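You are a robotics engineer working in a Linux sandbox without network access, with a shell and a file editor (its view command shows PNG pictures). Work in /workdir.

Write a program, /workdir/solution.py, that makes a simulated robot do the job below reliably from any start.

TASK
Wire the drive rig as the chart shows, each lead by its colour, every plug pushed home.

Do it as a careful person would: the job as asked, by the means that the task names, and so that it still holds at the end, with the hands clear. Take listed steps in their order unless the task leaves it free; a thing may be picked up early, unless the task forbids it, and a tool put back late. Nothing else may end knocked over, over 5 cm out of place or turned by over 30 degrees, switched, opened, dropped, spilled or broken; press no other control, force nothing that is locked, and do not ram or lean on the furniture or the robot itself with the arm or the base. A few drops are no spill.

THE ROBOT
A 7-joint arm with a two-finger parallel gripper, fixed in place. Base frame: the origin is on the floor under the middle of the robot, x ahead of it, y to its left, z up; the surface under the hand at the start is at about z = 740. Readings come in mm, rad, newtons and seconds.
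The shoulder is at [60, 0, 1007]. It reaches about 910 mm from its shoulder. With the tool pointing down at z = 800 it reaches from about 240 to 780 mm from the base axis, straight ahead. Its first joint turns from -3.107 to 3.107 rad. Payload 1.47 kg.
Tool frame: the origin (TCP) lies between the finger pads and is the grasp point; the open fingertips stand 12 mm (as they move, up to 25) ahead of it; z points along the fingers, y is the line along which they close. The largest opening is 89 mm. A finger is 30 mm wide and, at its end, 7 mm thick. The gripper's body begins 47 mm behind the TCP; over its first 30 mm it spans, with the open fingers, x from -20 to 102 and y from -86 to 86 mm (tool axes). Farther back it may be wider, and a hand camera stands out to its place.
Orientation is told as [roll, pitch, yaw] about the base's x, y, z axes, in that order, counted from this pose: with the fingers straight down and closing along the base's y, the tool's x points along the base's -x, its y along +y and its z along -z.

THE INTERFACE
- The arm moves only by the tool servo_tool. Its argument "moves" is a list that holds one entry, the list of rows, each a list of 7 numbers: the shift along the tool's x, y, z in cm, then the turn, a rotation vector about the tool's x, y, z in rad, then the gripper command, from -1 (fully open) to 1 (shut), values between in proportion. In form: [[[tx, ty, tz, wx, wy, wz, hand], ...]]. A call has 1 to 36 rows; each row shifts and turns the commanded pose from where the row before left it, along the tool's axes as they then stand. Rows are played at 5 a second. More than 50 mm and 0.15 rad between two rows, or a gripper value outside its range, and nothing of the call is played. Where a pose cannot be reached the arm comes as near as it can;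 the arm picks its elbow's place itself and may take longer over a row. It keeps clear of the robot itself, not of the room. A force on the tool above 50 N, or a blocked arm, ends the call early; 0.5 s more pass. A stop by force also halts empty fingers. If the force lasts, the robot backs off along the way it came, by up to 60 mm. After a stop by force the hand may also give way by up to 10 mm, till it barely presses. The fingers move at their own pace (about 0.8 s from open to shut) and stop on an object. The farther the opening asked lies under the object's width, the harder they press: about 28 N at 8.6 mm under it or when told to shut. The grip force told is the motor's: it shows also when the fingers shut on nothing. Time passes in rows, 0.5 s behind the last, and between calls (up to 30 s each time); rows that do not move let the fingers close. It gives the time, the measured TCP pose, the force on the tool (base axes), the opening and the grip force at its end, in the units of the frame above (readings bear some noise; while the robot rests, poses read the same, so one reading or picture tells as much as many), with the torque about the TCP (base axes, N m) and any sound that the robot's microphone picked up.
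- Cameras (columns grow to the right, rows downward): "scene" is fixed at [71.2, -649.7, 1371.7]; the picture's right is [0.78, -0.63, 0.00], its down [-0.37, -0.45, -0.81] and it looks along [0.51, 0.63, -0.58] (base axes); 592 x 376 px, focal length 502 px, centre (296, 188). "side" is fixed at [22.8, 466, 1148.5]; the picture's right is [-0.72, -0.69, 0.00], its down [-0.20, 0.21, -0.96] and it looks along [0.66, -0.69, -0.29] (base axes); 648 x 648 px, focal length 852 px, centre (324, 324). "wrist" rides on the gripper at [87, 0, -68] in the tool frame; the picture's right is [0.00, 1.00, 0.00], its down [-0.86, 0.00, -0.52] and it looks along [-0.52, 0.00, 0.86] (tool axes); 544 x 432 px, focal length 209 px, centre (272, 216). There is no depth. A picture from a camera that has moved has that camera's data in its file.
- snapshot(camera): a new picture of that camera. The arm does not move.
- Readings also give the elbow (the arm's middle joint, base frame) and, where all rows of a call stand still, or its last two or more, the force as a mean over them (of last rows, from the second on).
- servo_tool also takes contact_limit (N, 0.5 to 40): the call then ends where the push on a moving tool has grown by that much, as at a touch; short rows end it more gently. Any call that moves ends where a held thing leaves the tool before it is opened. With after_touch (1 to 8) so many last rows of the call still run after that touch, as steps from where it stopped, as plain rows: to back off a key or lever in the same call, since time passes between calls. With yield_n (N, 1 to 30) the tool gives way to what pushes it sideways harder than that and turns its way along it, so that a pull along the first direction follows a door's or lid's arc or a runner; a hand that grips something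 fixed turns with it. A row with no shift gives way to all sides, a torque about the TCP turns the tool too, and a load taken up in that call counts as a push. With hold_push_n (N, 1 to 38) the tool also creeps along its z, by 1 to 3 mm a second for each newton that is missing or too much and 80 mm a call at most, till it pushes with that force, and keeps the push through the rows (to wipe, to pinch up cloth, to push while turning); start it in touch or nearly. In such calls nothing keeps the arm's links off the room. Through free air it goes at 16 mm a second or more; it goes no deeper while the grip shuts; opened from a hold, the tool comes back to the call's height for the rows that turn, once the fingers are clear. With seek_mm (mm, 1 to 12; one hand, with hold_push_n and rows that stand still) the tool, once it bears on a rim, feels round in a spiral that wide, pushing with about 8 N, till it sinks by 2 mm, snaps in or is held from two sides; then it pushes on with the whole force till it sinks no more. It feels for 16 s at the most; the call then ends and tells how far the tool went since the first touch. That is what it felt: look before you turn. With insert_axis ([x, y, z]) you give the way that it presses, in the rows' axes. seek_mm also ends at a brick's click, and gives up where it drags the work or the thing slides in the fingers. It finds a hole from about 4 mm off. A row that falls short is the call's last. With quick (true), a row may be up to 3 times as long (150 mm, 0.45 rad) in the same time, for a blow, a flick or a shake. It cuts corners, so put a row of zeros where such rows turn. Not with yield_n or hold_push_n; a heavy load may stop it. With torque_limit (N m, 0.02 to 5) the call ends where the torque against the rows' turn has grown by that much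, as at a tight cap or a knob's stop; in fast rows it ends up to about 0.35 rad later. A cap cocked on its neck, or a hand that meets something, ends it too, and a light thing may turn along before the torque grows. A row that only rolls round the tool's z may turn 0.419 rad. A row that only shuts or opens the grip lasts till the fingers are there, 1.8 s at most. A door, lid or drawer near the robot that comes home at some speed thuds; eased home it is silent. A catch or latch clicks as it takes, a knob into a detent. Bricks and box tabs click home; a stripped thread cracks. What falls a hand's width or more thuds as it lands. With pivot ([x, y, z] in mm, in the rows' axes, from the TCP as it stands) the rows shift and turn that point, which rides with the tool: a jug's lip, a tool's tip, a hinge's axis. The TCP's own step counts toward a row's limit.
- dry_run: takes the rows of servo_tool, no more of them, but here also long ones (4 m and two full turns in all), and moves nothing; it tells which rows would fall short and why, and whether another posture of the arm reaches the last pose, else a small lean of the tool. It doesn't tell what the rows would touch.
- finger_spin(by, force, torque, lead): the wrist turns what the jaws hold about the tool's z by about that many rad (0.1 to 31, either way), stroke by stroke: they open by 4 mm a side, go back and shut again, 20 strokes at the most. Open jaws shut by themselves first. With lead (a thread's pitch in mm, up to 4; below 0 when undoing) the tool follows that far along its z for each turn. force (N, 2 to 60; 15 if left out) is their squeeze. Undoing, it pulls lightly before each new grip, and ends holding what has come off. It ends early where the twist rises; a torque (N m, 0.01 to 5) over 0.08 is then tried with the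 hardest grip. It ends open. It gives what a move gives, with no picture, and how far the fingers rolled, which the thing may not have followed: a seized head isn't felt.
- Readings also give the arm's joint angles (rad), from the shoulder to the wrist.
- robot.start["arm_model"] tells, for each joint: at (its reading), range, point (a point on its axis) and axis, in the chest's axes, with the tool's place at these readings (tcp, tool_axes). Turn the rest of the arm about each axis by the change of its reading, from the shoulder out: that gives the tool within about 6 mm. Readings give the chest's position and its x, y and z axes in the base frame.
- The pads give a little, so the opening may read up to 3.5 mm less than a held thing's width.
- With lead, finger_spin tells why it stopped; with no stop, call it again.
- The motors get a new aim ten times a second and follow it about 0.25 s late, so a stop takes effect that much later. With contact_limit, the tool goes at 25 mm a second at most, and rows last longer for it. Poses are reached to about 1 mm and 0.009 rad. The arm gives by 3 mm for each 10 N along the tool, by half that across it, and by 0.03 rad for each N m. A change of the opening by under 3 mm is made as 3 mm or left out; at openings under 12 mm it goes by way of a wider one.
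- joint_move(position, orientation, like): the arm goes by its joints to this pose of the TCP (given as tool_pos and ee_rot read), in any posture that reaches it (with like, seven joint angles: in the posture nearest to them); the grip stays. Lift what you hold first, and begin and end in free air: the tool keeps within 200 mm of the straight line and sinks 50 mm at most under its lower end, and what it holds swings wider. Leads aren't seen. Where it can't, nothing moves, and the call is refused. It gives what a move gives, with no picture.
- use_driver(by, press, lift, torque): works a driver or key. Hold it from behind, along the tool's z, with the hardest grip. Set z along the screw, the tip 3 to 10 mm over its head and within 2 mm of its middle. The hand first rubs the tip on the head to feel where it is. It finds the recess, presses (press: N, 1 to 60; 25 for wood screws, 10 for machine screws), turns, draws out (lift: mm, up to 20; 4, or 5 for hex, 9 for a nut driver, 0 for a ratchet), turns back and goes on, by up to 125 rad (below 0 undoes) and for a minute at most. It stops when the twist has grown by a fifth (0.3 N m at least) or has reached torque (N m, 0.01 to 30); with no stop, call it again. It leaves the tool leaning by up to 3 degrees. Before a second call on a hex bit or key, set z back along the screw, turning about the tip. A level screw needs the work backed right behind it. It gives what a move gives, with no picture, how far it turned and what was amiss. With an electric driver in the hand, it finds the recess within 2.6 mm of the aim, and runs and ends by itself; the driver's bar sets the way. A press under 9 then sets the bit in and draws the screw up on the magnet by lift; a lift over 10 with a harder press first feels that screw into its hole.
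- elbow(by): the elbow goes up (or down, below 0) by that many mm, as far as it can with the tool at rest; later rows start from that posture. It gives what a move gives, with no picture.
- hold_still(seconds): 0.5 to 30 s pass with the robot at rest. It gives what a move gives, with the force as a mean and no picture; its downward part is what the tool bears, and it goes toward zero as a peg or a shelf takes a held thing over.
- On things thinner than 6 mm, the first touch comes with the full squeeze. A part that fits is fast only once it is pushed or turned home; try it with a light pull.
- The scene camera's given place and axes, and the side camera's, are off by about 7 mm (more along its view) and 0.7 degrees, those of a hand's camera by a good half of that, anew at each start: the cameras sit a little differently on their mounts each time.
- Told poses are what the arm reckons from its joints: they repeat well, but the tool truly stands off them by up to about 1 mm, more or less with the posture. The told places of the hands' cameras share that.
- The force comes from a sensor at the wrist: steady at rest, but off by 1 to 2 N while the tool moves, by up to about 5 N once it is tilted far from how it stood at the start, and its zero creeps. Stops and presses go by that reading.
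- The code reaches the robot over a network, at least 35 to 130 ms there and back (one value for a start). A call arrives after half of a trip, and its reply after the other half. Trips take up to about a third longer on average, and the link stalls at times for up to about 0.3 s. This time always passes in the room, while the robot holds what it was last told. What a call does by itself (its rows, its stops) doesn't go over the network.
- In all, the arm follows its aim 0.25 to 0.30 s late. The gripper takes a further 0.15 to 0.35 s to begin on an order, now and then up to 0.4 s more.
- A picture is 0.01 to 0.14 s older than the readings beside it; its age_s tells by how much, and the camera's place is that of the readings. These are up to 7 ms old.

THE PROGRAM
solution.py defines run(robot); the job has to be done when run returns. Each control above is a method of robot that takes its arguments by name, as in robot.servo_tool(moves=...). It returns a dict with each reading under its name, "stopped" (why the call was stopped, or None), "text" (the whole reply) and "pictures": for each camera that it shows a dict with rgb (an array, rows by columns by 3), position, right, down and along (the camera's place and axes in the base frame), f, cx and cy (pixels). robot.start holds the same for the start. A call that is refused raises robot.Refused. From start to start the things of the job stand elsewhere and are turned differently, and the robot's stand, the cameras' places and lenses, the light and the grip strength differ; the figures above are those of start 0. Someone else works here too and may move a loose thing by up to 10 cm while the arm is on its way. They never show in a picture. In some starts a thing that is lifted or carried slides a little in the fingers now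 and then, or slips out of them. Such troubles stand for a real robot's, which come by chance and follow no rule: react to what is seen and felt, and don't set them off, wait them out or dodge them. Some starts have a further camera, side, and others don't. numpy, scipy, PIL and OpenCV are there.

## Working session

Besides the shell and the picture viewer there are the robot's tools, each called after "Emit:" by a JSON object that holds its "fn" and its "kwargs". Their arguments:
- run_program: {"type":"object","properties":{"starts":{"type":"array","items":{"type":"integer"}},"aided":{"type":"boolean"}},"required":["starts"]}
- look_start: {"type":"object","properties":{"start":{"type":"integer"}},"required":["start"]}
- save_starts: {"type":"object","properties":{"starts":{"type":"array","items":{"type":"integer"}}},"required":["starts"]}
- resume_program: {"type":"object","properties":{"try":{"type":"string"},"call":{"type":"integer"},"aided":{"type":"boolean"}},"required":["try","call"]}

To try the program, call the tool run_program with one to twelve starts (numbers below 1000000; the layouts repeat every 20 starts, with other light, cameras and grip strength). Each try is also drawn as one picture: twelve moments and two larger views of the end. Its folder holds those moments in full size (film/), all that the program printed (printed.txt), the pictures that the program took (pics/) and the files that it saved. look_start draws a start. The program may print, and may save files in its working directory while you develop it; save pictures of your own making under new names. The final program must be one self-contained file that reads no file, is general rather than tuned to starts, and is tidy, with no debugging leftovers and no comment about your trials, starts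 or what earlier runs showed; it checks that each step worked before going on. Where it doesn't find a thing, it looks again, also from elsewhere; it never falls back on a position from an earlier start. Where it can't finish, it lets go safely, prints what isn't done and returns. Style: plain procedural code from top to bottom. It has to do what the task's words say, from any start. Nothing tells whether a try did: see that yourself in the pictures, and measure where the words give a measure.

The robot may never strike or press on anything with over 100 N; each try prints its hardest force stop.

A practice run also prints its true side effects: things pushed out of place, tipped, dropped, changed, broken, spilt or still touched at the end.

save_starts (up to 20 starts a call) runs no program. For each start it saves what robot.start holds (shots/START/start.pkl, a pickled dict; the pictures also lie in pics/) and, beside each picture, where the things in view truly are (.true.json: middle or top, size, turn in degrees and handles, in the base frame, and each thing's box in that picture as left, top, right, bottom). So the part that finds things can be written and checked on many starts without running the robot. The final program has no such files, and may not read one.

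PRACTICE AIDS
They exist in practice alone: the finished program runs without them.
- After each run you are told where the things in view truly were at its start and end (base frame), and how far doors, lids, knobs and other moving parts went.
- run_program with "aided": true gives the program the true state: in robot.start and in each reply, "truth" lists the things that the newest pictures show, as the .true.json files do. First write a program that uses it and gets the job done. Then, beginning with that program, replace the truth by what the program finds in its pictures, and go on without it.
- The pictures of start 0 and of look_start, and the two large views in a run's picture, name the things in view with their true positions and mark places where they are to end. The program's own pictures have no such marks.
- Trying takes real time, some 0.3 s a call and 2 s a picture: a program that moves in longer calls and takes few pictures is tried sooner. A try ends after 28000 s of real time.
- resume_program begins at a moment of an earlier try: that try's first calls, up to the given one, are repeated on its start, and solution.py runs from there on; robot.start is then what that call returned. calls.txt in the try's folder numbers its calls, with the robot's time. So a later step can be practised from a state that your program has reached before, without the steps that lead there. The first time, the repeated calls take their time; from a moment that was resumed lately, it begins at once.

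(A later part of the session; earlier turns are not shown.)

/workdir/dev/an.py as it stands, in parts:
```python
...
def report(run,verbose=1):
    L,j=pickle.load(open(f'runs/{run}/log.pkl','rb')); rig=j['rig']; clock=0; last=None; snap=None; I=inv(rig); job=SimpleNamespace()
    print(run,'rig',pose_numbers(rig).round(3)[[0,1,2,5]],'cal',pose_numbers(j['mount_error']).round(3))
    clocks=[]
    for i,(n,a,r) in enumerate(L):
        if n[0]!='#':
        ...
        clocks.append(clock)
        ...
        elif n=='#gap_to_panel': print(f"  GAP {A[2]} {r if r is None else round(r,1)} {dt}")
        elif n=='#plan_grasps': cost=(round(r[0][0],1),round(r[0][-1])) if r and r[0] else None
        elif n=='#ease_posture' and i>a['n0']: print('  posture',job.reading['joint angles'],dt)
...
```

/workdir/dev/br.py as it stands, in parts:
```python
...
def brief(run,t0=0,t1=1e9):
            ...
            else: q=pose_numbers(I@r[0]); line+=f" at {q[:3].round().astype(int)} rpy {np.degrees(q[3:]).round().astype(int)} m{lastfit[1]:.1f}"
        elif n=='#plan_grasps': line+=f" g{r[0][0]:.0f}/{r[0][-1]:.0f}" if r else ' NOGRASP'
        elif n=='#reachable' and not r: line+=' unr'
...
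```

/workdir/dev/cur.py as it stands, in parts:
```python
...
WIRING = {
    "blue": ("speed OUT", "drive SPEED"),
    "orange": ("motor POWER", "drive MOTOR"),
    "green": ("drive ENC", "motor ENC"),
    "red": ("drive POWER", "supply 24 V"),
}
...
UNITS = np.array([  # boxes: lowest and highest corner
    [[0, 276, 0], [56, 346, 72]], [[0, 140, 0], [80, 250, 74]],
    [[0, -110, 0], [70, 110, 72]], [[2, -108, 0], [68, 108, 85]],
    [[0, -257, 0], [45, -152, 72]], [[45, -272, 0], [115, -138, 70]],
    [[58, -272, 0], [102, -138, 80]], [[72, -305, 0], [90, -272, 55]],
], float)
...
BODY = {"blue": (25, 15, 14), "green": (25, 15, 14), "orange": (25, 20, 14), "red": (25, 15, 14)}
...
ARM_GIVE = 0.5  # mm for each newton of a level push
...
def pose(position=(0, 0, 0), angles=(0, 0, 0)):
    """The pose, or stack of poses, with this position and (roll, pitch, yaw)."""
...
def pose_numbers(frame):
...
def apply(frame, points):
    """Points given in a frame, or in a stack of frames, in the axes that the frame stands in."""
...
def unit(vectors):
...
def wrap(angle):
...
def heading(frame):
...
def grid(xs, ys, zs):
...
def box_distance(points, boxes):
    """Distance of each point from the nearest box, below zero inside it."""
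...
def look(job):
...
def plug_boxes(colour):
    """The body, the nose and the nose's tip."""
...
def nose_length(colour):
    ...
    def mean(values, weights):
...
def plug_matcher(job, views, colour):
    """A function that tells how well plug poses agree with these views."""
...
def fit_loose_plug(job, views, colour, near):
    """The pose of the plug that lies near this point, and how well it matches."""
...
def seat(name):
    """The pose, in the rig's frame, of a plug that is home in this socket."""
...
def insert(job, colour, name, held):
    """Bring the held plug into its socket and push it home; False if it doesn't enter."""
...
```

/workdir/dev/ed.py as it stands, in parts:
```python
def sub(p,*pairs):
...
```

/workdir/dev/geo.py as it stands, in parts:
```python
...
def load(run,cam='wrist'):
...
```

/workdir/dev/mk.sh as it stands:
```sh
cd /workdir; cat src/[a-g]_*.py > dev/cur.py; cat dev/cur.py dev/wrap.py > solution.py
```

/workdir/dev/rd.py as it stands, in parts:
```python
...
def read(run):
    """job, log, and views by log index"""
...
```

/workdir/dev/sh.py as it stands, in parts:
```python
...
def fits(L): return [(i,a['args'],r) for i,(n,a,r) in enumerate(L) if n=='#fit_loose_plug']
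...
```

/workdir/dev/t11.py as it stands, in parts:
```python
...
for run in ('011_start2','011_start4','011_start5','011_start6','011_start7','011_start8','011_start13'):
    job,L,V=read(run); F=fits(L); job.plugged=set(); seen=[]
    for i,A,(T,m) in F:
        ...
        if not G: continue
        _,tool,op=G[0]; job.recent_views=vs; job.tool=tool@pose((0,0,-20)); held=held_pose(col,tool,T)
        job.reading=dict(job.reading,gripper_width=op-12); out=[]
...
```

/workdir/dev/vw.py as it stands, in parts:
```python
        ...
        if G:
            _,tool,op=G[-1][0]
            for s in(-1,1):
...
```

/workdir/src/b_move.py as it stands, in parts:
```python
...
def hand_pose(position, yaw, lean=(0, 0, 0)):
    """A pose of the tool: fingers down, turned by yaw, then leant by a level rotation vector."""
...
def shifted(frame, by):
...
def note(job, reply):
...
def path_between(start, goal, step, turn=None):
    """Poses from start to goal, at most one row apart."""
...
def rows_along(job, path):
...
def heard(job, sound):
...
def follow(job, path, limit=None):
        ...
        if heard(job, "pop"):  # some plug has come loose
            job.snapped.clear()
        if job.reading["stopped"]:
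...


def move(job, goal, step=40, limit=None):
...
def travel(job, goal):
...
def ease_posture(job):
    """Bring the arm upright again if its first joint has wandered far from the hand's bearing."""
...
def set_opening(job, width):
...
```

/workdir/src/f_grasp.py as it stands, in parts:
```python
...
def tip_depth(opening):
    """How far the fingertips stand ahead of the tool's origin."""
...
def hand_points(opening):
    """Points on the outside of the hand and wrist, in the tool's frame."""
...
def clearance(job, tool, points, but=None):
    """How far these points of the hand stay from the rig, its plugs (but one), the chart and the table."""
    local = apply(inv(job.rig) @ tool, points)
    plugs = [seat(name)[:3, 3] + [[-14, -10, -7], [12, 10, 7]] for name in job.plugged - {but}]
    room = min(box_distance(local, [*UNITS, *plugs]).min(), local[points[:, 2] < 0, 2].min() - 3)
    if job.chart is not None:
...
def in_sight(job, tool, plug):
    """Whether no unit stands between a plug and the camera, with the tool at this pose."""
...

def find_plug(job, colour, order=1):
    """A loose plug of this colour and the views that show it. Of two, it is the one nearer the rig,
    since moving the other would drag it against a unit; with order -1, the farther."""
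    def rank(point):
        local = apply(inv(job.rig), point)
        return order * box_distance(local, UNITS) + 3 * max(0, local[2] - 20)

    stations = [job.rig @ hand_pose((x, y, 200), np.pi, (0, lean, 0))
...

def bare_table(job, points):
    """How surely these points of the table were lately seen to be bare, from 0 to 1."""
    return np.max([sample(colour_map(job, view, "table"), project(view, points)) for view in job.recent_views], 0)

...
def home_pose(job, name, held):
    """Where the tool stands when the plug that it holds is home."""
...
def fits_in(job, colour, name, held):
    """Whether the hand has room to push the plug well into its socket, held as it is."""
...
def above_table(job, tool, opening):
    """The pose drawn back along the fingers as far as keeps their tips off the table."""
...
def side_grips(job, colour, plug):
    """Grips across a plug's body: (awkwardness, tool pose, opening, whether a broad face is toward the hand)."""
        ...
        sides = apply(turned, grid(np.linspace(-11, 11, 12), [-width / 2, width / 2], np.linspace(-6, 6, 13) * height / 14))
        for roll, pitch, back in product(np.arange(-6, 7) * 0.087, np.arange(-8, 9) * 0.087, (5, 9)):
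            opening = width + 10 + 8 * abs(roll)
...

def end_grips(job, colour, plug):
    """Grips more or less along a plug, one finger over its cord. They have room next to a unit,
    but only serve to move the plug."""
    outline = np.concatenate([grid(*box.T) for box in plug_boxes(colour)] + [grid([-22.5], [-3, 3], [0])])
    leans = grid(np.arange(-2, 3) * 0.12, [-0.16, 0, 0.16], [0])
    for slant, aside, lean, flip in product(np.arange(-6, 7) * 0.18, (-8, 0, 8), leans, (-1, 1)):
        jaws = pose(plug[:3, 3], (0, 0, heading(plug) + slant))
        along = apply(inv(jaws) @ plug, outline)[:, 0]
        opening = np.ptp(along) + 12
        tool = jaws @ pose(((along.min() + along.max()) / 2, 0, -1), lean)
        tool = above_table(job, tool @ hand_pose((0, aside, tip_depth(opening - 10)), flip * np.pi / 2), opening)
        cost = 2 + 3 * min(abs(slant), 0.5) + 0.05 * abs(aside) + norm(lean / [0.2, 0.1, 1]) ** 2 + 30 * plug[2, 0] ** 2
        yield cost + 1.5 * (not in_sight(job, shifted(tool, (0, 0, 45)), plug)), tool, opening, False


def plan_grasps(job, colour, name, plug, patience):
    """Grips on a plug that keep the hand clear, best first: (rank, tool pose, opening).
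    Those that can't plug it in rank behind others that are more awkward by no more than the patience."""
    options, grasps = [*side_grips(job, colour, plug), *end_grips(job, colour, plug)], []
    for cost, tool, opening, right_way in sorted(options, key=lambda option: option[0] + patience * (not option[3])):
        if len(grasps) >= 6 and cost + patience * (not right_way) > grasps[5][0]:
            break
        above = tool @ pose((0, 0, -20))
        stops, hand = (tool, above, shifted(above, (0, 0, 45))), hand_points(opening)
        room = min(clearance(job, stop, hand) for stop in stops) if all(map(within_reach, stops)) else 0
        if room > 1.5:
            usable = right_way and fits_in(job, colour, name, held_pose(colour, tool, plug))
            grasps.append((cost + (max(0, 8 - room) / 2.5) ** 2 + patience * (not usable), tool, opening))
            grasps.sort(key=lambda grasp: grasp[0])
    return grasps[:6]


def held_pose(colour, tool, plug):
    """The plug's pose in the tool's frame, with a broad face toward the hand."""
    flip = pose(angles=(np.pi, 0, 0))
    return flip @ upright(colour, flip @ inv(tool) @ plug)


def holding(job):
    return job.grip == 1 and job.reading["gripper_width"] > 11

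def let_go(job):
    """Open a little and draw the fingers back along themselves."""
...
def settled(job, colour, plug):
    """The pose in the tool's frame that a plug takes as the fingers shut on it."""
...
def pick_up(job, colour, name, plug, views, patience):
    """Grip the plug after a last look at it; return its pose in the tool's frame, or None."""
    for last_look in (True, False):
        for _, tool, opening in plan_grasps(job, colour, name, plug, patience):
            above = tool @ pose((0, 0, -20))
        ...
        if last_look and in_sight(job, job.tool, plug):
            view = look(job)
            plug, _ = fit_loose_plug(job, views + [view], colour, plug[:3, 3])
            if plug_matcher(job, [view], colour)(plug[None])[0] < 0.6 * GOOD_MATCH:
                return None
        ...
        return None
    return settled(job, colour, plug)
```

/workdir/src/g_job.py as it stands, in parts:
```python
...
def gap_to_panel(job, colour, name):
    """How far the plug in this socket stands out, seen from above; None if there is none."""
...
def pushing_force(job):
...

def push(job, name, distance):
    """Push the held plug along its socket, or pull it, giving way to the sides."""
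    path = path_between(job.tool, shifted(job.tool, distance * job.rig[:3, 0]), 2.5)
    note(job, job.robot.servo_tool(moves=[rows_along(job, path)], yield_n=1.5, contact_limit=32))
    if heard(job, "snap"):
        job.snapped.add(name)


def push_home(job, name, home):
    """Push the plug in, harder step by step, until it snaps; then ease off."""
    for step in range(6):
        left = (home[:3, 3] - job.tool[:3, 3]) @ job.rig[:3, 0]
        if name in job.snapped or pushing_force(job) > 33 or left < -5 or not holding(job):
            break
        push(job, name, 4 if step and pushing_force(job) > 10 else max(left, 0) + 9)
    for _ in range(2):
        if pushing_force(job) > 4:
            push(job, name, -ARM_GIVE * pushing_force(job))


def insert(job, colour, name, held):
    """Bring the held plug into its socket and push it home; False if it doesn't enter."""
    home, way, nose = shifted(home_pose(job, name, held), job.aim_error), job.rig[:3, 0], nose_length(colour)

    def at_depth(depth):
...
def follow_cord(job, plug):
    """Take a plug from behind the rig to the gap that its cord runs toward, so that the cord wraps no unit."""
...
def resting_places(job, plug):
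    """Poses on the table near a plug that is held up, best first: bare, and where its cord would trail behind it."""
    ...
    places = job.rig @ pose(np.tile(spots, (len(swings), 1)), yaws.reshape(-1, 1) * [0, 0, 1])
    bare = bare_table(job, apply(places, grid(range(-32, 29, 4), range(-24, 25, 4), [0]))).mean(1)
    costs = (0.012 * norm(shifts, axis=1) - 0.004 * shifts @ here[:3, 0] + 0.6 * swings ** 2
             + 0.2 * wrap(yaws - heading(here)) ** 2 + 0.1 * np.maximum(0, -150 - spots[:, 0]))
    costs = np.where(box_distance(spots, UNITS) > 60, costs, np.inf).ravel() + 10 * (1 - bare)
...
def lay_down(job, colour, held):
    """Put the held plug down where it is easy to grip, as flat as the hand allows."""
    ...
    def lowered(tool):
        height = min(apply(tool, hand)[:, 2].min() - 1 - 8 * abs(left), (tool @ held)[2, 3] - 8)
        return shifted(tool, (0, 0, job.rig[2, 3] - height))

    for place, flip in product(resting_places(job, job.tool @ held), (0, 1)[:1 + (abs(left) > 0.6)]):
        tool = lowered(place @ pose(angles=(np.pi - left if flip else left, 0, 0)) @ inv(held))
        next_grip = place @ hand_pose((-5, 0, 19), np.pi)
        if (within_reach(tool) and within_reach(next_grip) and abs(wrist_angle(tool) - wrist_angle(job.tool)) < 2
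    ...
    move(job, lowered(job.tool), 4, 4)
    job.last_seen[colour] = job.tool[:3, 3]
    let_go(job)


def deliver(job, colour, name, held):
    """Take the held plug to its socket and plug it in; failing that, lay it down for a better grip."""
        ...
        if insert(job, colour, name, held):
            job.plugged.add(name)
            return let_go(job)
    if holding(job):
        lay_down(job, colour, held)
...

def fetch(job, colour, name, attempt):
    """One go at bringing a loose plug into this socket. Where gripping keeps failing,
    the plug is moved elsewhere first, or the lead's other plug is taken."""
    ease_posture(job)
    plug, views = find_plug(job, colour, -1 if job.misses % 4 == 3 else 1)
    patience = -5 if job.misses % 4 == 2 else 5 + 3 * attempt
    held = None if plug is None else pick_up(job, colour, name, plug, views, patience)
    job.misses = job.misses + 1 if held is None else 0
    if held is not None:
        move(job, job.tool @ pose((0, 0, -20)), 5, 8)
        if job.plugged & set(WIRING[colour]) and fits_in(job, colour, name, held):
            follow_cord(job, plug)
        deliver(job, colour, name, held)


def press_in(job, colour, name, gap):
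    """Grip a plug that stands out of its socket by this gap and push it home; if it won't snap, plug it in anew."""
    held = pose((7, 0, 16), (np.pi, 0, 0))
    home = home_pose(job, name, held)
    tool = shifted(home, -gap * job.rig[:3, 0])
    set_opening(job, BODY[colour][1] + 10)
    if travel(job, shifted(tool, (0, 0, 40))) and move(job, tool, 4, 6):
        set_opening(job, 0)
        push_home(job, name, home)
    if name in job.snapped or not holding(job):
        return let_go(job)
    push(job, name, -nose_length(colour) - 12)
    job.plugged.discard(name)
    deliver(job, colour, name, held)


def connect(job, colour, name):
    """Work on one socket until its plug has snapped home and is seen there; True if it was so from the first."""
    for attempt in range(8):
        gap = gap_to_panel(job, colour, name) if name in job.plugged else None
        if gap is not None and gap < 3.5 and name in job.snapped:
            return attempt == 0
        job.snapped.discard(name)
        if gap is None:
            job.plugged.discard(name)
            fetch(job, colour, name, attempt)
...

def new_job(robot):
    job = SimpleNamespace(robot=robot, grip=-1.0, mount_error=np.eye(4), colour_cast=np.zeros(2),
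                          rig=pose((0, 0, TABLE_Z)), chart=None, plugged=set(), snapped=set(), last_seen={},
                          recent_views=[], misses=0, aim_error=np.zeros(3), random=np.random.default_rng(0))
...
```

```bash
cd /workdir && python3 dev/vw.py 013_start8:410,420,458 013_start7:67,533,625
```

```text
(no output)
```

View /workdir/v/sh.png

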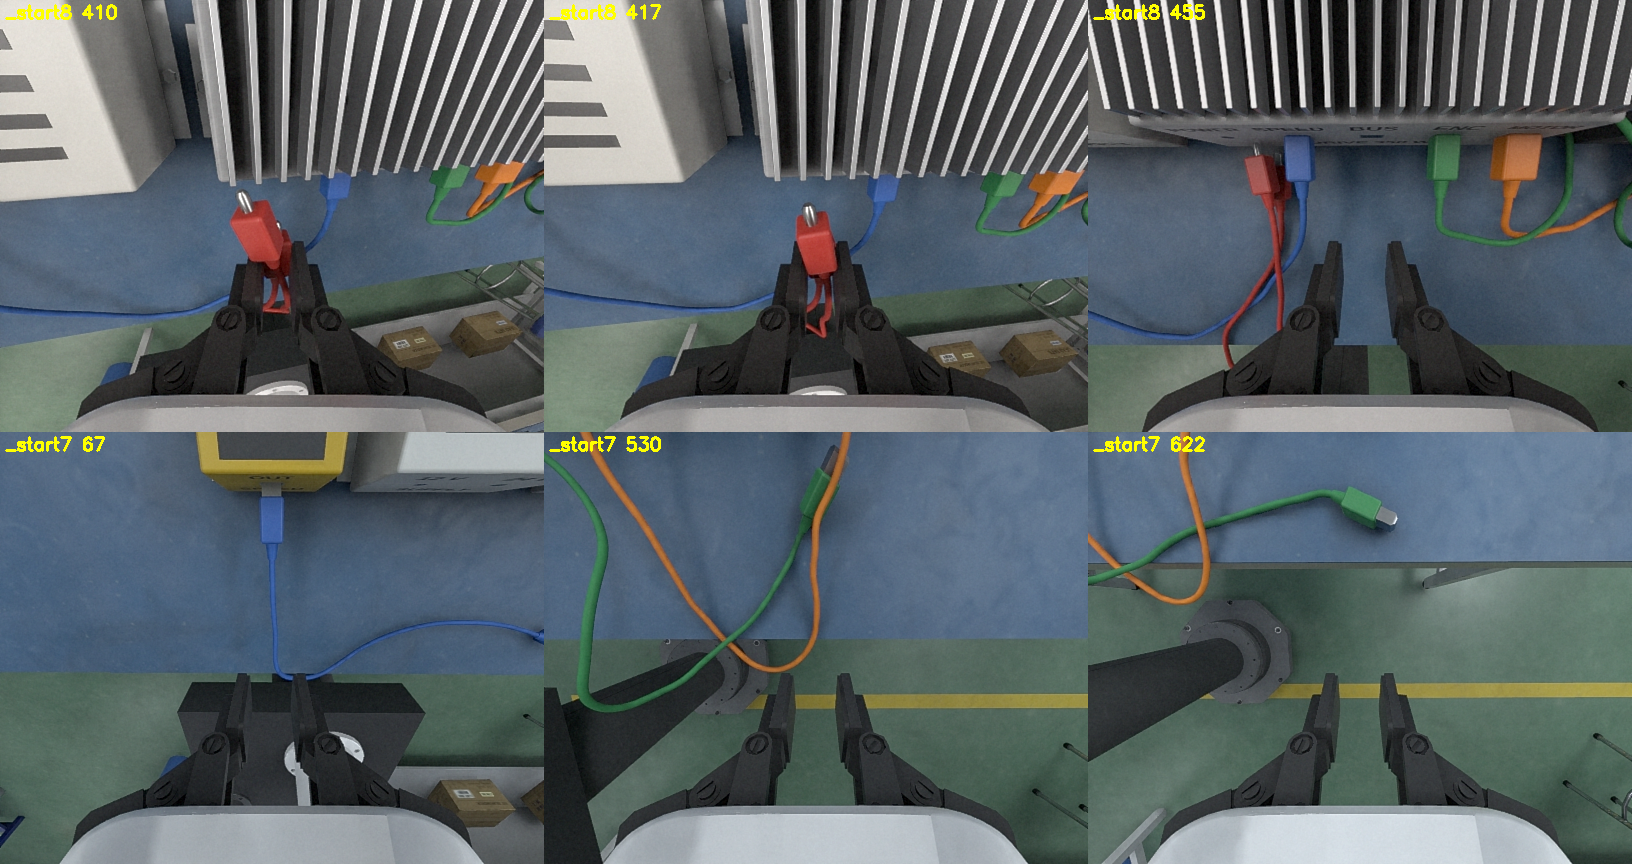

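```bash
cd /workdir && python3 dev/det.py 013_start7 55-80 | grep -v '#' | cut -c1-170; python3 - <<'E'
import pickle
L,j=pickle.load(open('/workdir/runs/013_start7/log.pkl','rb'))
for i in range(50,105):
    n,a,r=L[i]
    if n[0]!='#' and r.get('truth'):
        print(i,n,[(t['centre'],t['yaw'],t['tilt']) for t in r['truth'] if t['name']=='blue plug' and t['centre'][2]>760]) if n=='snapshot' or i in(59,60,61,62,63,64,65,76,77,78) else 0
E
```

```text
55 c39 9 d [14.1  0.  -1.2] g 1.0 lim 9  -> [-26.6 309.9  62.5] [  -1.3   -3.3 -179.3] F [-1.0, -0.8, 1.1] w 15.2 t 88.8 stopped in row 7: the force on the tool changed b
56 c40 3 d [0. 0. 0.] g 1.0 lim None seek -> [-20.4 310.   63.3] [  -0.4   -4.8 -179. ] F [-1.7, 0.0, 0.6] w 15.2 t 91.7 stopped in row 3: it sank and bears again, or is 
57 c41 6 d [13.5  0.3 -1.1] g 1.0 lim 32  -> [-19.2 310.2  63.9] [  -0.3   -6.9 -178.8] F [-21.2, -1.3, 0.4] w 14.8 t 93.5  
58 c42 2 d [ 4.   0.1 -0.5] g 1.0 lim 32  -> [-18.  310.1  63.6] [  -0.3   -7.4 -178.8] F [-27.4, -0.3, 1.9] w 14.8 t 94.4  
59 c43 2 d [ 4.   0.1 -0.5] g 1.0 lim 32  -> [-15.8 310.   62.8] [   0.1   -6.6 -179.8] F [-23.0, -0.4, 7.9] w 15.2 t 95.5 stopped in row 2: the force on the tool changed
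60 c44 5 d [-11.4  -0.1   1.3] g 1.0 lim 32  -> [-21.8 310.7  63.6] [   0.2   -5.5 -179.8] F [3.4, -1.5, 3.5] w 14.8 t 97.0  
63 c45 2 d [0. 0. 0.] g 0.44 lim None  -> [-22.1 310.6  63.7] [   0.2   -5.6 -179.8] F [-0.1, -0.4, 0.0] w 24.8 t 98.8  
64 c46 4 d [ -1.5   0.  -30. ] g 0.44 lim None  -> [-24.  311.4  91.8] [   0.1   -6.3 -179.8] F [0.0, 0.2, 0.3] w 24.8 t 100.2  
66 c47 7 d [-93.2   0.4 -31.5] g 0.44 lim None  -> [-110.8  309.9  130.3] [  -0.3    0.1 -179.9] F [0.0, -0.1, 0.0] w 24.8 t 102.2  
67 c48 snapshot
69 c49 2 d [0. 0. 0.] g 0.44 lim None  -> [-110.7  310.   130.3] [  -0.3    0.1 -179.9] F [0.0, -0.1, -0.1] w 24.8 t 103.4  
70 c50 7 d [83.3 -0.7 32.4] g 0.44 lim None  -> [-26.7 311.2  97.9] [   0.2   -0.2 -179.9] F [0.0, 0.3, -0.1] w 24.8 t 105.3  
71 c51 11 d [-0.7  0.3 39.9] g 0.44 lim 6  -> [-28.1 310.9  57.5] [  0.    0.1 179.6] F [0.0, 0.1, 0.5] w 24.8 t 108.1  
72 c52 2 d [0. 0. 0.] g 1.0 lim None  -> [-28.2 311.   57.5] [  0.    0.  179.7] F [0.0, 0.6, 0.5] w 15.2 t 109.5  
73 c53 8 d [17.7 -0.1  0. ] g 1.0 lim 32  -> [-20.7 310.3  56.4] [   0.     0.6 -179.9] F [-22.5, -0.4, 6.3] w 14.8 t 111.8  
74 c54 2 d [4. 0. 0.] g 1.0 lim 32  -> [-20.9 310.4  55.9] [  0.    1.7 179.9] F [-23.3, 1.0, -3.0] w 14.8 t 112.7  
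75 c55 2 d [4.  0.  0.1] g 1.0 lim 32  -> [-20.4 310.4  55.9] [   0.3    0.8 -179.8] F [-31.8, 1.1, 3.5] w 14.8 t 113.7  
76 c56 2 d [4.  0.  0.1] g 1.0 lim 32  -> [-17.7 310.2  55.8] [   0.1    1.5 -179.5] F [-33.4, 0.7, -0.5] w 14.8 t 114.7  
77 c57 7 d [-16.7  -0.2  -0.4] g 1.0 lim 32  -> [-19.1 310.2  54.1] [  -0.3    5.4 -180. ] F [-3.7, -0.7, -0.9] w 14.8 t 116.7  
79 c58 11 d [-25.4  -0.1  -2.4] g 1.0 lim 32  -> [-40.3 308.2  49.5] [  -0.1   10.  -177.7] F [0.4, -0.2, 0.1] w 14.8 t 119.5  pop
80 c59 10 d [ -8.6  -3.2 -35. ] g 1.0 lim 7  -> [-56.6 310.9  83.3] [ -0.1   0.  179.7] F [0.1, 0.3, -0.3] w 14.8 t 123.3  

51 snapshot [([362.0, 85.0, 805.0], -91.0, 91)]
59 servo_tool [([397.0, 85.0, 783.0], -90.0, 88)]
60 servo_tool [([392.0, 85.0, 783.0], -90.0, 88)]
63 servo_tool [([391.0, 85.0, 783.0], -89.0, 87)]
64 servo_tool [([391.0, 85.0, 783.0], -89.0, 87)]
67 snapshot [([391.0, 85.0, 783.0], -89.0, 87)]
76 servo_tool [([399.0, 85.0, 782.0], -90.0, 91)]
77 servo_tool [([398.0, 85.0, 781.0], -90.0, 94)]
82 snapshot [([360.0, 85.0, 809.0], -90.0, 85)]
98 snapshot [([398.0, 85.0, 782.0], -91.0, 89)]
103 snapshot [([398.0, 85.0, 782.0], -91.0, 89)]
```

```bash
cd /workdir && cat > dev/tr.py <<'E'
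# truth of one colour's plugs in the rig frame over a range of log indices
import sys; sys.path.insert(0,'dev')
from rd import *
run,col=sys.argv[1:3]; L,j=pickle.load(open(f'runs/{run}/log.pkl','rb')); I=inv(j['rig'])
for rg in sys.argv[3:]:
    a,b=map(int,rg.split('-'))
    for i in range(a,b+1):
        n,k,r=L[i]
        if n in('servo_tool','snapshot'):
            T=[f"{apply(I,t['centre']).round().astype(int)} y{(t['yaw']+270)%360-180:.0f} t{t['tilt']} h{t['foot_top_z'][1]-t['foot_top_z'][0]:.0f}" for t in r.get('truth') or [] if t['name']==col+' plug']
            print(i,(f"{apply(I,r['tool_pos']).round().astype(int)} {np.degrees(r['ee_rot']).round().astype(int)} w{r['gripper_width']:.0f} F{np.round(r['contact_force']).astype(int)}" if n=='servo_tool' else 'snap'),'|',' ; '.join(T),r.get('heard',''))
    print()
E
python3 dev/tr.py 013_start8 red 366-406; python3 dev/tr.py 013_start7 green 322-338 566-586 600-618
```

```text
368 [113 149  72] [   0  -14 -178] w57 F[ 0 -1 -1] | [ 95 148   7] y-78 t90 h14 ; [142 158   7] y-78 t90 h14 
369 [113 149  45] [   0  -14 -178] w57 F[0 0 0] | [ 95 148   7] y-78 t90 h14 ; [142 158   7] y-78 t90 h14 
370 [108 148  28] [   0  -14 -177] w57 F[0 0 0] | [ 95 148   7] y-78 t90 h14 ; [142 158   7] y-78 t90 h14 
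371 [111 148  32] [   0  -13 -177] w27 F[ 2 -1  7] | [ 95 147   7] y-82 t90 h14 ; [142 158   7] y-78 t90 h14 
373 [114 149  48] [   0  -14 -177] w26 F[0 0 0] | [ 97 148  23] y-84 t91 h15 ; [142 158   7] y-78 t90 h14 
374 snap | [ 97 148  23] y-84 t91 h15 ; [142 158   7] y-78 t90 h14 
375 [172 109  58] [   0  -13 -158] w26 F[0 0 0] | [157 102  33] y-65 t91 h15 ; [142 158   7] y-78 t90 h14 
377 [172 109  35] [  -1  -13 -158] w26 F[0 0 1] | [157 102   9] y-65 t91 h15 ; [142 157   7] y-78 t90 h14 
378 [172 108  34] [  -1  -13 -158] w36 F[0 0 2] | [156 103   8] y-65 t84 h18 ; [142 158   7] y-79 t90 h14 
379 [177 110  63] [  -1  -13 -158] w36 F[0 0 0] | [156 103   9] y-65 t79 h23 ; [142 158   7] y-79 t90 h14 
383 [ 70 131 200] [   0   20 -180] w36 F[0 0 0] | [156 103   9] y-65 t79 h23 ; [142 158   7] y-79 t90 h14 
384 snap | [156 103   9] y-65 t79 h23 ; [142 158   7] y-79 t90 h14 
385 [138 182 105] [ 0  0 90] w36 F[0 0 0] | [156 103   9] y-65 t79 h23 ; [142 158   7] y-79 t90 h14 
386 snap | [156 103   9] y-65 t79 h23 ; [142 158   7] y-79 t90 h14 
387 [137 285  79] [ 0 20 90] w36 F[0 0 0] | [156 103   9] y-65 t79 h23 ; [142 158   7] y-79 t90 h14 
388 snap | [156 103   9] y-65 t79 h23 ; [142 158   7] y-79 t90 h14 
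395 [141 158  77] [   0    0 -169] w57 F[0 0 0] | [156 103   9] y-65 t79 h23 ; [142 158   7] y-79 t90 h14 
396 snap | [156 103   9] y-65 t79 h23 ; [142 158   7] y-79 t90 h14 
401 [149 164  74] [ 13  -1 103] w26 F[0 0 0] | [156 103   9] y-65 t79 h23 ; [142 158   7] y-79 t90 h14 
402 [151 164  50] [ 12  -1 103] w26 F[0 0 0] | [156 103   9] y-65 t79 h23 ; [142 158   7] y-79 t90 h14 
403 [145 164  30] [ 13   0 103] w26 F[0 0 0] | [156 103   9] y-65 t79 h23 ; [142 157   7] y-79 t90 h14 
404 [145 163  30] [ 13  -1 103] w16 F[ 1 -1  0] | [157 102   9] y-67 t79 h23 ; [141 157   7] y-77 t90 h15 
406 [149 165  49] [ 13  -1 103] w16 F[ 0 -1 -1] | [157 106  16] y-55 t60 h40 ; [145 158  26] y-77 t90 h15 

322 [117 -69  29] [ 0  7 21] w60 F[0 0 0] | [115 -70   7] y109 t90 h14 ; [160 -54   7] y110 t90 h14 
323 [119 -69  34] [ 0  6 21] w40 F[-1  2  8] | [117 -74   9] y110 t98 h20 ; [160 -54   7] y110 t90 h14 
325 [120 -68  49] [ 0  7 21] w40 F[0 0 0] | [118 -74  24] y110 t98 h21 ; [160 -54   7] y110 t90 h14 
326 snap | [118 -74  24] y110 t98 h21 ; [160 -54   7] y110 t90 h14 
327 [143 -14  58] [0 7 5] w28 F[0 0 0] | [135 -32   7] y101 t90 h14 ; [160 -54   7] y110 t90 h14 
328 [150   4  60] [0 7 0] w0 F[0 0 0] | [135 -32   7] y101 t90 h14 ; [160 -54   7] y110 t90 h14 
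330 [151   4  35] [1 7 0] w0 F[0 0 0] | [135 -32   7] y101 t90 h14 ; [160 -54   7] y110 t90 h14 
331 [151   4  35] [0 7 0] w25 F[0 0 0] | [135 -32   7] y101 t90 h14 ; [160 -54   7] y110 t90 h14 
332 [156   5  65] [0 7 0] w25 F[0 0 0] | [135 -32   7] y101 t90 h14 ; [160 -54   7] y110 t90 h14 
336 [ 71 129 200] [  0  20 180] w25 F[0 0 0] | [135 -32   7] y101 t90 h14 ; [160 -54   7] y110 t90 h14 
337 snap | [135 -32   7] y101 t90 h14 ; [160 -54   7] y110 t90 h14 
338 [135 -68  98] [  0   0 -90] w25 F[0 0 0] | [135 -32   7] y101 t90 h14 ; [160 -54   7] y110 t90 h14 

569 [ -85 -220   72] [ -2   2 105] w25 F[ 0  0 -1] | [ -80 -226   10] y-164 t99 h23 ; [-11 -41  42] y0 t89 h15 
570 [ -84 -220   48] [ -2   2 105] w25 F[2 0 2] | [ -80 -226   10] y-165 t102 h25 ; [-11 -41  42] y0 t89 h15 
571 [ -84 -221   29] [ -3   2 105] w25 F[1 1 4] | [ -81 -226   11] y-167 t106 h28 ; [-11 -41  42] y0 t89 h15 
572 [ -81 -221   29] [ -3   2 106] w14 F[4 0 5] | [ -78 -226   12] y-156 t106 h29 ; [-11 -41  42] y0 t89 h15 
574 [ -85 -221   46] [ -2   2 105] w14 F[ 0  0 -1] | [ -82 -225   29] y-158 t106 h28 ; [-11 -41  42] y0 t89 h15 
575 snap | [ -82 -225   29] y-158 t106 h28 ; [-11 -41  42] y0 t89 h15 
576 [-128 -257   64] [49 -3 66] w14 F[0 0 1] | [-142 -256   52] y82 t96 h26 ; [-11 -41  42] y0 t89 h15 
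578 [-128 -258   38] [49 -3 66] w14 F[0 0 1] | [-142 -257   26] y82 t96 h25 ; [-11 -41  42] y-1 t89 h14 
579 [-128 -258   38] [49 -3 66] w25 F[0 0 1] | [-152 -258    9] y152 t94 h19 ; [-11 -41  42] y-1 t89 h14 
580 [-107 -267   57] [49 -3 66] w25 F[0 0 1] | [-152 -258    9] y152 t94 h19 ; [-11 -41  42] y-1 t89 h14 
584 [-108 -265  114] [49 -3 66] w25 F[ 0 -1  1] | [-152 -258    9] y152 t94 h19 ; [-11 -41  42] y-1 t89 h14 
585 snap | [-152 -258    9] y152 t94 h19 ; [-11 -41  42] y-1 t89 h14 
586 [-109 -264  148] [48 -3 66] w25 F[0 0 1] | [-152 -258    9] y152 t94 h19 ; [-11 -41  42] y-1 t89 h14 

602 [-144 -252   73] [ 6  1 59] w25 F[0 0 0] | [-152 -258    9] y152 t94 h19 ; [-11 -41  42] y-1 t89 h14 
603 [-145 -251   48] [ 6  1 58] w25 F[0 0 0] | [-152 -258    9] y152 t94 h19 ; [-11 -41  42] y-1 t89 h14 
604 [-147 -251   28] [ 5  1 59] w25 F[0 0 0] | [-152 -258    9] y152 t94 h19 ; [-11 -41  42] y-1 t89 h14 
605 [-147 -251   28] [ 5  1 59] w14 F[0 0 0] | [-152 -258    9] y115 t95 h20 ; [-11 -41  42] y-1 t89 h14 
607 [-145 -252   48] [ 5  1 59] w14 F[ 0  0 -1] | [-150 -258   29] y114 t95 h20 ; [-11 -41  42] y-1 t89 h14 
608 snap | [-150 -258   29] y114 t95 h20 ; [-11 -41  42] y-1 t89 h14 
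609 [-118 -298   63] [49  3 80] w14 F[0 0 1] | [-134 -304   51] y88 t96 h25 ; [-11 -41  42] y-1 t90 h14 
611 [-118 -298   38] [49  3 80] w14 F[0 0 1] | [-134 -304   26] y88 t96 h26 ; [-11 -41  42] y-1 t90 h14 
612 [-118 -298   38] [49  3 80] w25 F[0 0 1] | [-146 -305    9] y154 t97 h21 ; [-11 -41  42] y-1 t90 h14 
613 [ -95 -299   58] [49  3 80] w25 F[ 0 -1  1] | [-146 -305    9] y154 t97 h21 ; [-11 -41  42] y-1 t90 h14 
617 [-105 -350  200] [  0   0 180] w25 F[0 0 0] | [-146 -305    9] y154 t97 h21 ; [-11 -41  42] y-1 t90 h14 
618 snap | [-146 -305    9] y154 t97 h21 ; [-11 -41  42] y-1 t90 h14 
```

```bash
cd /workdir && cat > /tmp/e6.py <<'E'
import sys; sys.path.insert(0,'dev')
from ed import sub
s=open('src/f_grasp.py').read()
a=s.index('def end_grips'); b=s.index('def held_pose')
s=s[:a]+'''def end_grips(job, colour, plug):
    """Grips more or less along a plug, which have room next to a unit but only serve to move it.
    The rear finger stands beside the cord or, less surely, on it."""
    corners = np.concatenate([grid(*box.T) for box in plug_boxes(colour)])
    styles = [(side * slant, side * (12.5 * slant - 19), False) for side in (-1, 1) for slant in (0.2, 0.32, 0.45)]
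    styles += product(np.arange(-6, 7) * 0.18, (-7, 0, 7), [True])
    for (slant, aside, on_cord), lean, flip in product(styles, grid(np.arange(-2, 3) * 0.12, [-0.16, 0, 0.16], [0]), (-1, 1)):
        jaws = pose(plug[:3, 3], (0, 0, heading(plug) + slant))
        along = apply(inv(jaws) @ plug, np.r_[corners, grid([-22.5 * on_cord], [-3, 3], [0])])[:, 0]
        opening = np.ptp(along) + 11
        tool = jaws @ pose(((along.min() + along.max()) / 2, 0, -2.5 if on_cord else -6), lean)
        tool = above_table(job, tool @ hand_pose((0, aside, tip_depth(opening - 10)), flip * np.pi / 2), opening)
        cost = 4 + min(abs(slant), 0.3) + 0.15 * abs(aside) if on_cord else 1 + 8 * abs(abs(slant) - 0.32)
        cost += norm(lean / [0.15, 0.1, 1]) ** 2 + 30 * plug[2, 0] ** 2
        yield cost + (not in_sight(job, shifted(tool, (0, 0, 45)), plug)), tool, opening, False


def footprint(job, tool, opening):
    """Points of the table under the open fingertips."""
    across = opening / 2 + np.arange(0, 9, 2)
    return apply(tool, grid(range(-16, 17, 2), np.r_[across, -across], [tip_depth(opening)])) * [1, 1, 0] + [0, 0, job.rig[2, 3]]


def plan_grasps(job, colour, name, plug, views, patience):
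    """Grips on a plug that keep the hand clear, best first: (rank, tool pose, opening, whether it can plug in).
    The patience is how much more awkward a grip may be if it saves putting the plug down first."""
    options = [*side_grips(job, colour, plug), *end_grips(job, colour, plug)]
    bare = bare_table(job, views, np.array([footprint(job, tool, opening) for _, tool, opening, _ in options]))
    costs = [cost + 15 * (1 + 2 * job.misses) * (1 - part.mean()) + patience * (not usable)
             for (cost, *_, usable), part in zip(options, bare)]
    grasps = []
    for index in np.argsort(costs):
        _, tool, opening, usable = options[index]
        if len(grasps) >= 6 and costs[index] > grasps[5][0]:
            break
        above = tool @ pose((0, 0, -20))
        stops, hand = (tool, above, shifted(above, (0, 0, 45))), hand_points(opening)
        room = min(clearance(job, stop, hand) for stop in stops) if all(map(within_reach, stops)) else 0
        if room > 1.5:
            cramped = usable and not fits_in(job, colour, name, held_pose(colour, tool, plug))
            rank = costs[index] + (max(0, 8 - room) / 2.5) ** 2 + patience * cramped
            grasps = sorted(grasps + [(rank, tool, opening, usable and not cramped)], key=lambda grasp: grasp[0])
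    return grasps[:6]


'''+s[b:]
open('src/f_grasp.py','w').write(s)
sub('src/f_grasp.py',
('''    plugs = [seat(name)[:3, 3] + [[-14, -10, -7], [12, 10, 7]] for name in job.plugged - {but}]
''','''    plugs = [seat(name)[:3, 3] + box for name in job.plugged - {but}
             for box in ([[-14, -10, -7], [12, 10, 7]], [[-32, -4, -4], [0, 4, 4]])]
'''),
('np.arange(-8, 9) * 0.087, (5, 9))','np.arange(-8, 9) * 0.087, (5, 9, 13))'),
('''def bare_table(job, points):
    """How surely these points of the table were lately seen to be bare, from 0 to 1."""
''','''def bare_table(job, views, points):
    """How surely these points of the table are seen to be bare, from 0 to 1."""
'''),
('for view in job.recent_views], 0)','for view in views], 0)'),
('''    """Grip the plug after a last look at it; return its pose in the tool's frame, or None."""''',
 '''    """Grip the plug after a last look at it. Return its pose in the tool's frame and whether the grip
    will do for plugging in, or None."""'''),
('''for _, tool, opening in plan_grasps(job, colour, name, plug, patience):''','''for _, tool, opening, usable in plan_grasps(job, colour, name, plug, views, patience):'''),
('''            view = look(job)
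            plug, _ = fit_loose_plug(job, views + [view], colour, plug[:3, 3])
            if plug_matcher(job, [view], colour)''','''            views = views + [look(job)]
            plug, _ = fit_loose_plug(job, views, colour, plug[:3, 3])
            if plug_matcher(job, views[-1:], colour)'''),
('return settled(job, colour, plug)','return settled(job, colour, plug), usable'),
('''def find_plug(job, colour, order=1):
    """A loose plug of this colour and the views that show it. Of two, it is the one nearer the rig,
    since moving the other would drag it against a unit; with order -1, the farther."""
    def rank(point):
        local = apply(inv(job.rig), point)
        return order * box_distance(local, UNITS) + 3 * max(0, local[2] - 20)
''','''def find_plug(job, colour, order):
    """A loose plug of this colour and the views that show it. Of two, it is the one just put down, whose cord
    lies on top, else the one nearer the rig, which the other would drag against a unit. Order -1 reverses that."""
    def rank(point):
        local = apply(inv(job.rig), point)
        distance = box_distance(local, UNITS) if job.put_down is None else norm(point - job.put_down)
        return order * distance + 3 * max(0, local[2] - 20)
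'''))
s=open('src/g_job.py').read()
a=s.index('def push(job'); b=s.index('def insert(')
s=s[:a]+'''def push(job, name, distance):
    """Push the held plug along its socket, or pull it, giving way to the sides."""
    path = path_between(job.tool, shifted(job.tool, distance * job.rig[:3, 0]), 2.5)
    note(job, job.robot.servo_tool(moves=[rows_along(job, path)], yield_n=1.5, contact_limit=32))
    if heard(job, "snap"):
        job.snapped.add(name)


def push_home(job, name, home):
    """Push the plug in, harder step by step, until it snaps; then ease off. Return the hardest push."""
    hardest = 0
    for step in range(6):
        left = (home[:3, 3] - job.tool[:3, 3]) @ job.rig[:3, 0]
        if heard(job, "snap") or hardest > (18 if name in job.snapped else 33) or left < -5 or not holding(job):
            break
        push(job, name, 4 if step and pushing_force(job) > 10 else max(left, 0) + 9)
        hardest = max(hardest, pushing_force(job))
    for _ in range(5):
        if pushing_force(job) > 4.5:
            push(job, name, -ARM_GIVE / 2 * pushing_force(job))
    return hardest


'''+s[b:]
a=s.index('def fetch('); b=s.index('def new_job(')
s=s[:a]+'''def fetch(job, colour, name, attempt):
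    """One go at bringing a loose plug into this socket. Where gripping keeps failing,
    the lead's other plug is taken, or the plug is moved elsewhere first."""
    ease_posture(job)
    plug, views = find_plug(job, colour, -1 if job.misses % 4 == 2 else 1)
    patience = -5 if job.misses % 4 == 3 else 5 + 3 * min(attempt, 4)
    grip = None if plug is None else pick_up(job, colour, name, plug, views, patience)
    if grip is None:
        job.misses += 1
        return
    held, usable = grip
    job.misses, job.put_down = 0, None
    move(job, job.tool @ pose((0, 0, -20)), 5, 8)
    if not usable:
        return lay_down(job, colour, held)
    if job.plugged & set(WIRING[colour]):
        follow_cord(job, plug)
    deliver(job, colour, name, held)


def press_in(job, colour, name, gap):
    """Grip a plug that stands out of its socket by this gap and push it home; if it never snaps, plug it in anew."""
    held = pose((7, 0, 16), (np.pi, 0, 0))
    home = home_pose(job, name, held)
    tool = shifted(home, -gap * job.rig[:3, 0])
    set_opening(job, BODY[colour][1] + 10)
    if travel(job, shifted(tool, (0, 0, 40))) and move(job, tool, 4, 6):
        set_opening(job, 0)
        push_home(job, name, home)
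        job.doubted.discard(name)
    if name in job.snapped or not holding(job):
        return let_go(job)
    push(job, name, -nose_length(colour) - 12)
    job.plugged.discard(name)
    deliver(job, colour, name, held)


def connect(job, colour, name):
    """Work on one socket until its plug has snapped home and is seen there; True if it was so from the first."""
    job.misses, job.put_down = 0, None
    for attempt in range(12):
        gap = gap_to_panel(job, colour, name) if name in job.plugged else None
        if gap is None:
            job.plugged.discard(name)
            job.snapped.discard(name)
            job.pressed.discard(name)
            fetch(job, colour, name, attempt)
        elif name in job.snapped - job.doubted and gap < (3.5 if name in job.pressed else 2):
            return attempt == 0
        else:
            if name in job.pressed - job.doubted:  # pressing didn't help
                job.snapped.discard(name)
            job.pressed.add(name)
            press_in(job, colour, name, gap)
    job.snapped.discard(name)
    return False


'''+s[b:]
open('src/g_job.py','w').write(s)
sub('src/g_job.py',
('''    push_home(job, name, home)
    if name in job.snapped:
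        job.aim_error += 0.5 * np.clip((job.tool[:3, 3] - home[:3, 3]) * [0, 0, 1], -2, 2)
    return holding(job)
''','''    hardest = push_home(job, name, home)
    if name in job.snapped:
        job.aim_error += 0.5 * np.clip((job.tool[:3, 3] - home[:3, 3]) * [0, 0, 1], -2, 2)
    elif hardest < 8:
        move(job, shifted(job.tool, -30 * way), 5)
        return False
    return holding(job)
'''),
('bare = bare_table(job, apply(','bare = bare_table(job, job.recent_views, apply('),
('0.1 * np.maximum(0, -150 - spots[:, 0])','0.06 * np.maximum(0, -100 - spots[:, 0])'),
('- 1 - 8 * abs(left)','- 1 - 4 * abs(left)'),
('''    for place, flip in product(resting_places(job, job.tool @ held), (0, 1)[:1 + (abs(left) > 0.6)]):
        tool = lowered(place @ pose(angles=(np.pi - left if flip else left, 0, 0)) @ inv(held))
''','''    rolls = [left]
    if abs(left) > 0.5:  # a plug on its side may be turned either way, and its cord's twist may undo one of them
        job.roll_way *= -1
        rolls = [left, np.pi - left][::int(job.roll_way * np.sign(left))]
    for roll, place in product(rolls, resting_places(job, job.tool @ held)):
        tool = lowered(place @ pose(angles=(roll, 0, 0)) @ inv(held))
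'''),
('''    job.last_seen[colour] = job.tool[:3, 3]
    let_go(job)


def deliver''','''    job.last_seen[colour] = job.put_down = (job.tool @ held)[:3, 3]
    let_go(job)


def deliver'''),
('plugged=set(), snapped=set(), last_seen={},','plugged=set(), snapped=set(), pressed=set(),\n                          doubted=set(), last_seen={}, put_down=None, roll_way=1,'),
('''            job.plugged.add(name)
''','''            job.plugged.add(name)
            job.doubted.discard(name)
'''))
sub('src/b_move.py',('job.snapped.clear()','job.doubted |= job.plugged'))
sub('dev/wrap.py',('> 950','> 1300'))
sub('dev/br.py',('r[0][-1]:.0f','r[0][2]:.0f'))
sub('dev/an.py',('round(r[0][-1])','round(r[0][2])'))
sub('dev/vw.py',('_,tool,op=G[-1][0]','_,tool,op=G[-1][0][:3]'))
sub('dev/t11.py',('T,5)','T,vs,5)'),('_,tool,op=G[0]','_,tool,op,_=G[0]'),("job.plugged=set();","job.plugged=set(); job.misses=0; job.roll_way=1;"))
E
python3 /tmp/e6.py && sh dev/mk.sh && python3 dev/t11.py | sed 's/np.float64//g'; cat > dev/t13.py <<'E'
import sys,time; sys.path.insert(0,'dev')
from rd import *; from sh import fits
for run,ks in (('013_start13',(83,641,158,300)),('013_start7',(357,45,120,230))):
    job,L,V=read(run); F=fits(L); job.plugged=set() if run.endswith('7') else {'drive POWER','drive SPEED'}
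    for k in ks:
        i,A,(T,m)=[f for f in F if f[0]<=k][-1]; vs=[V[n] for n in A[1]]; out=[]
        for job.misses in (0,1,3):
            G=plan_grasps(job,A[2],WIRING[A[2]][0],T,vs,8); q=pose_numbers(inv(G[0][1])@T@pose(angles=(np.pi,0,0)))
            out.append(f"{G[0][0]:.1f} op{G[0][2]:.0f} {q[:3].round()} {np.degrees(q[3:]).round()} bare {bare_table(job,vs,footprint(job,*G[0][1:3])).mean():.2f}")
        print(run[-7:],k,len(vs),' | '.join(out))
E
python3 dev/t13.py
```

```text
start2 blue [-29. 105.   8.] -95 d 29 [((6.7), 52), ((7.0), 52), ((7.5), 52)] 3.5
    -> [-76.6  44.5   8.2   0.    0.   -2.4] 0.2
start2 green [ 112. -112.    8.] 125 d 26 [((12.4), 52), ((12.4), 52), ((15.4), 60)] 17.2
    -> [147.6 -50.4   9.2   0.    0.    1.7] 0.3
start4 red [109. 173.   8.] -84 d 29 [((6.0), 48), ((6.7), 48), ((7.0), 48)] 2.7
    -> [153.8 113.1   8.    0.    0.   -1.2] 0.2
start5 orange [-27. -52.   7.] 96 d 27 [((6.7), 52), ((7.0), 51), ((7.6), 51)] 3.6
    -> [-89.8   8.2   8.    0.    0.    2. ] 0.1
start5 red [96. 95.  7.] -93 d 26 [((7.6), 47), ((8.6), 47), ((8.6), 47)] 2.5
    -> [-66.6 154.3   8.    0.    0.    2.8] 0.3
start6 green [ 90. -40.  10.] 126 d 20 [((12.1), 50), ((12.3), 54), ((13.1), 50)] 3.3
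    -> [-73.1   5.2  23.6   0.3   0.    2.2] 0.1
start7 orange [ -31. -112.    7.] 95 d 31 [((6.2), 52), ((6.7), 52), ((6.7), 52)] 1.9
    -> [-76.1 -52.4   8.    0.    0.    1.9] 0.1
start7 green [ 89. -74.   9.] 118 d 19 [((16.8), 59), ((17.8), 59), ((22.2), 59)] 12.8
    -> [153.4 -40.2   8.    0.    0.    1.3] 0.7
start8 orange [ -36. -106.    7.] 110 d 36 [((6.0), 52), ((6.6), 52), ((6.6), 52)] 1.9
    -> [-80.9 -60.6   8.    0.    0.    2.1] 0.1
start8 red [108. 164.   7.] -91 d 28 [((6.0), 48), ((6.7), 48), ((7.0), 48)] 2.1
    -> [152.8 148.8   8.    0.    0.   -1.1] 0.1
start13 blue [-32. 111.   9.] -124 d 32 [((6.0), 52), ((6.7), 52), ((7.1), 51)] 2.0
    -> [-76.6  65.8   8.    0.    0.   -2.3] 0.1
start13 83 3 0.9 op25 [ 5.  0. 20.] [ 0.  0. -0.] bare 0.99 | 1.2 op25 [ 5.  0. 20.] [ 0.  0. -0.] bare 0.99 | 1.6 op25 [ 9.  0. 19.] [ 0.  0. -0.] bare 1.00
start13 641 3 14.1 op37 [ 7.  0. 22.] [ -4.   5. 152.] bare 1.00 | 14.2 op37 [ 7.  0. 22.] [ -4.   5. 152.] bare 1.00 | 14.4 op37 [ 7.  0. 22.] [ -4.   5. 152.] bare 1.00
start13 158 3 0.8 op25 [ 5.  0. 19.] [-0.  0. -0.] bare 1.00 | 0.8 op25 [ 5.  0. 19.] [-0.  0. -0.] bare 1.00 | 0.8 op25 [ 5.  0. 19.] [-0.  0. -0.] bare 1.00
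start13 300 3 0.8 op30 [ 5.  0. 20.] [-0.  0. -0.] bare 1.00 | 0.8 op30 [ 5.  0. 20.] [-0.  0. -0.] bare 1.00 | 0.8 op30 [ 5.  0. 20.] [-0.  0. -0.] bare 1.00
_start7 357 3 6.4 op26 [ 5.  0. 22.] [-5. -5.  0.] bare 0.76 | 9.2 op52 [15.  6. 18.] [  -0.   -0. -108.] bare 1.00 | 9.5 op52 [15.  6. 18.] [  -0.   -0. -108.] bare 1.00
_start7 45 3 0.8 op25 [ 5. -0. 19.] [-0.  0. -0.] bare 1.00 | 0.8 op25 [ 5. -0. 19.] [-0.  0. -0.] bare 1.00 | 0.8 op25 [ 5. -0. 19.] [-0.  0. -0.] bare 1.00
_start7 120 3 0.8 op25 [ 5.  0. 19.] [-0.  0. -0.] bare 1.00 | 0.8 op25 [ 5.  0. 19.] [-0.  0. -0.] bare 1.00 | 0.8 op25 [ 5.  0. 19.] [-0.  0. -0.] bare 1.00
_start7 230 3 0.8 op30 [ 5. -0. 19.] [-0.  0. -0.] bare 1.00 | 0.8 op30 [ 5. -0. 19.] [-0.  0. -0.] bare 1.00 | 0.8 op30 [ 5. -0. 19.] [-0.  0. -0.] bare 1.00
```

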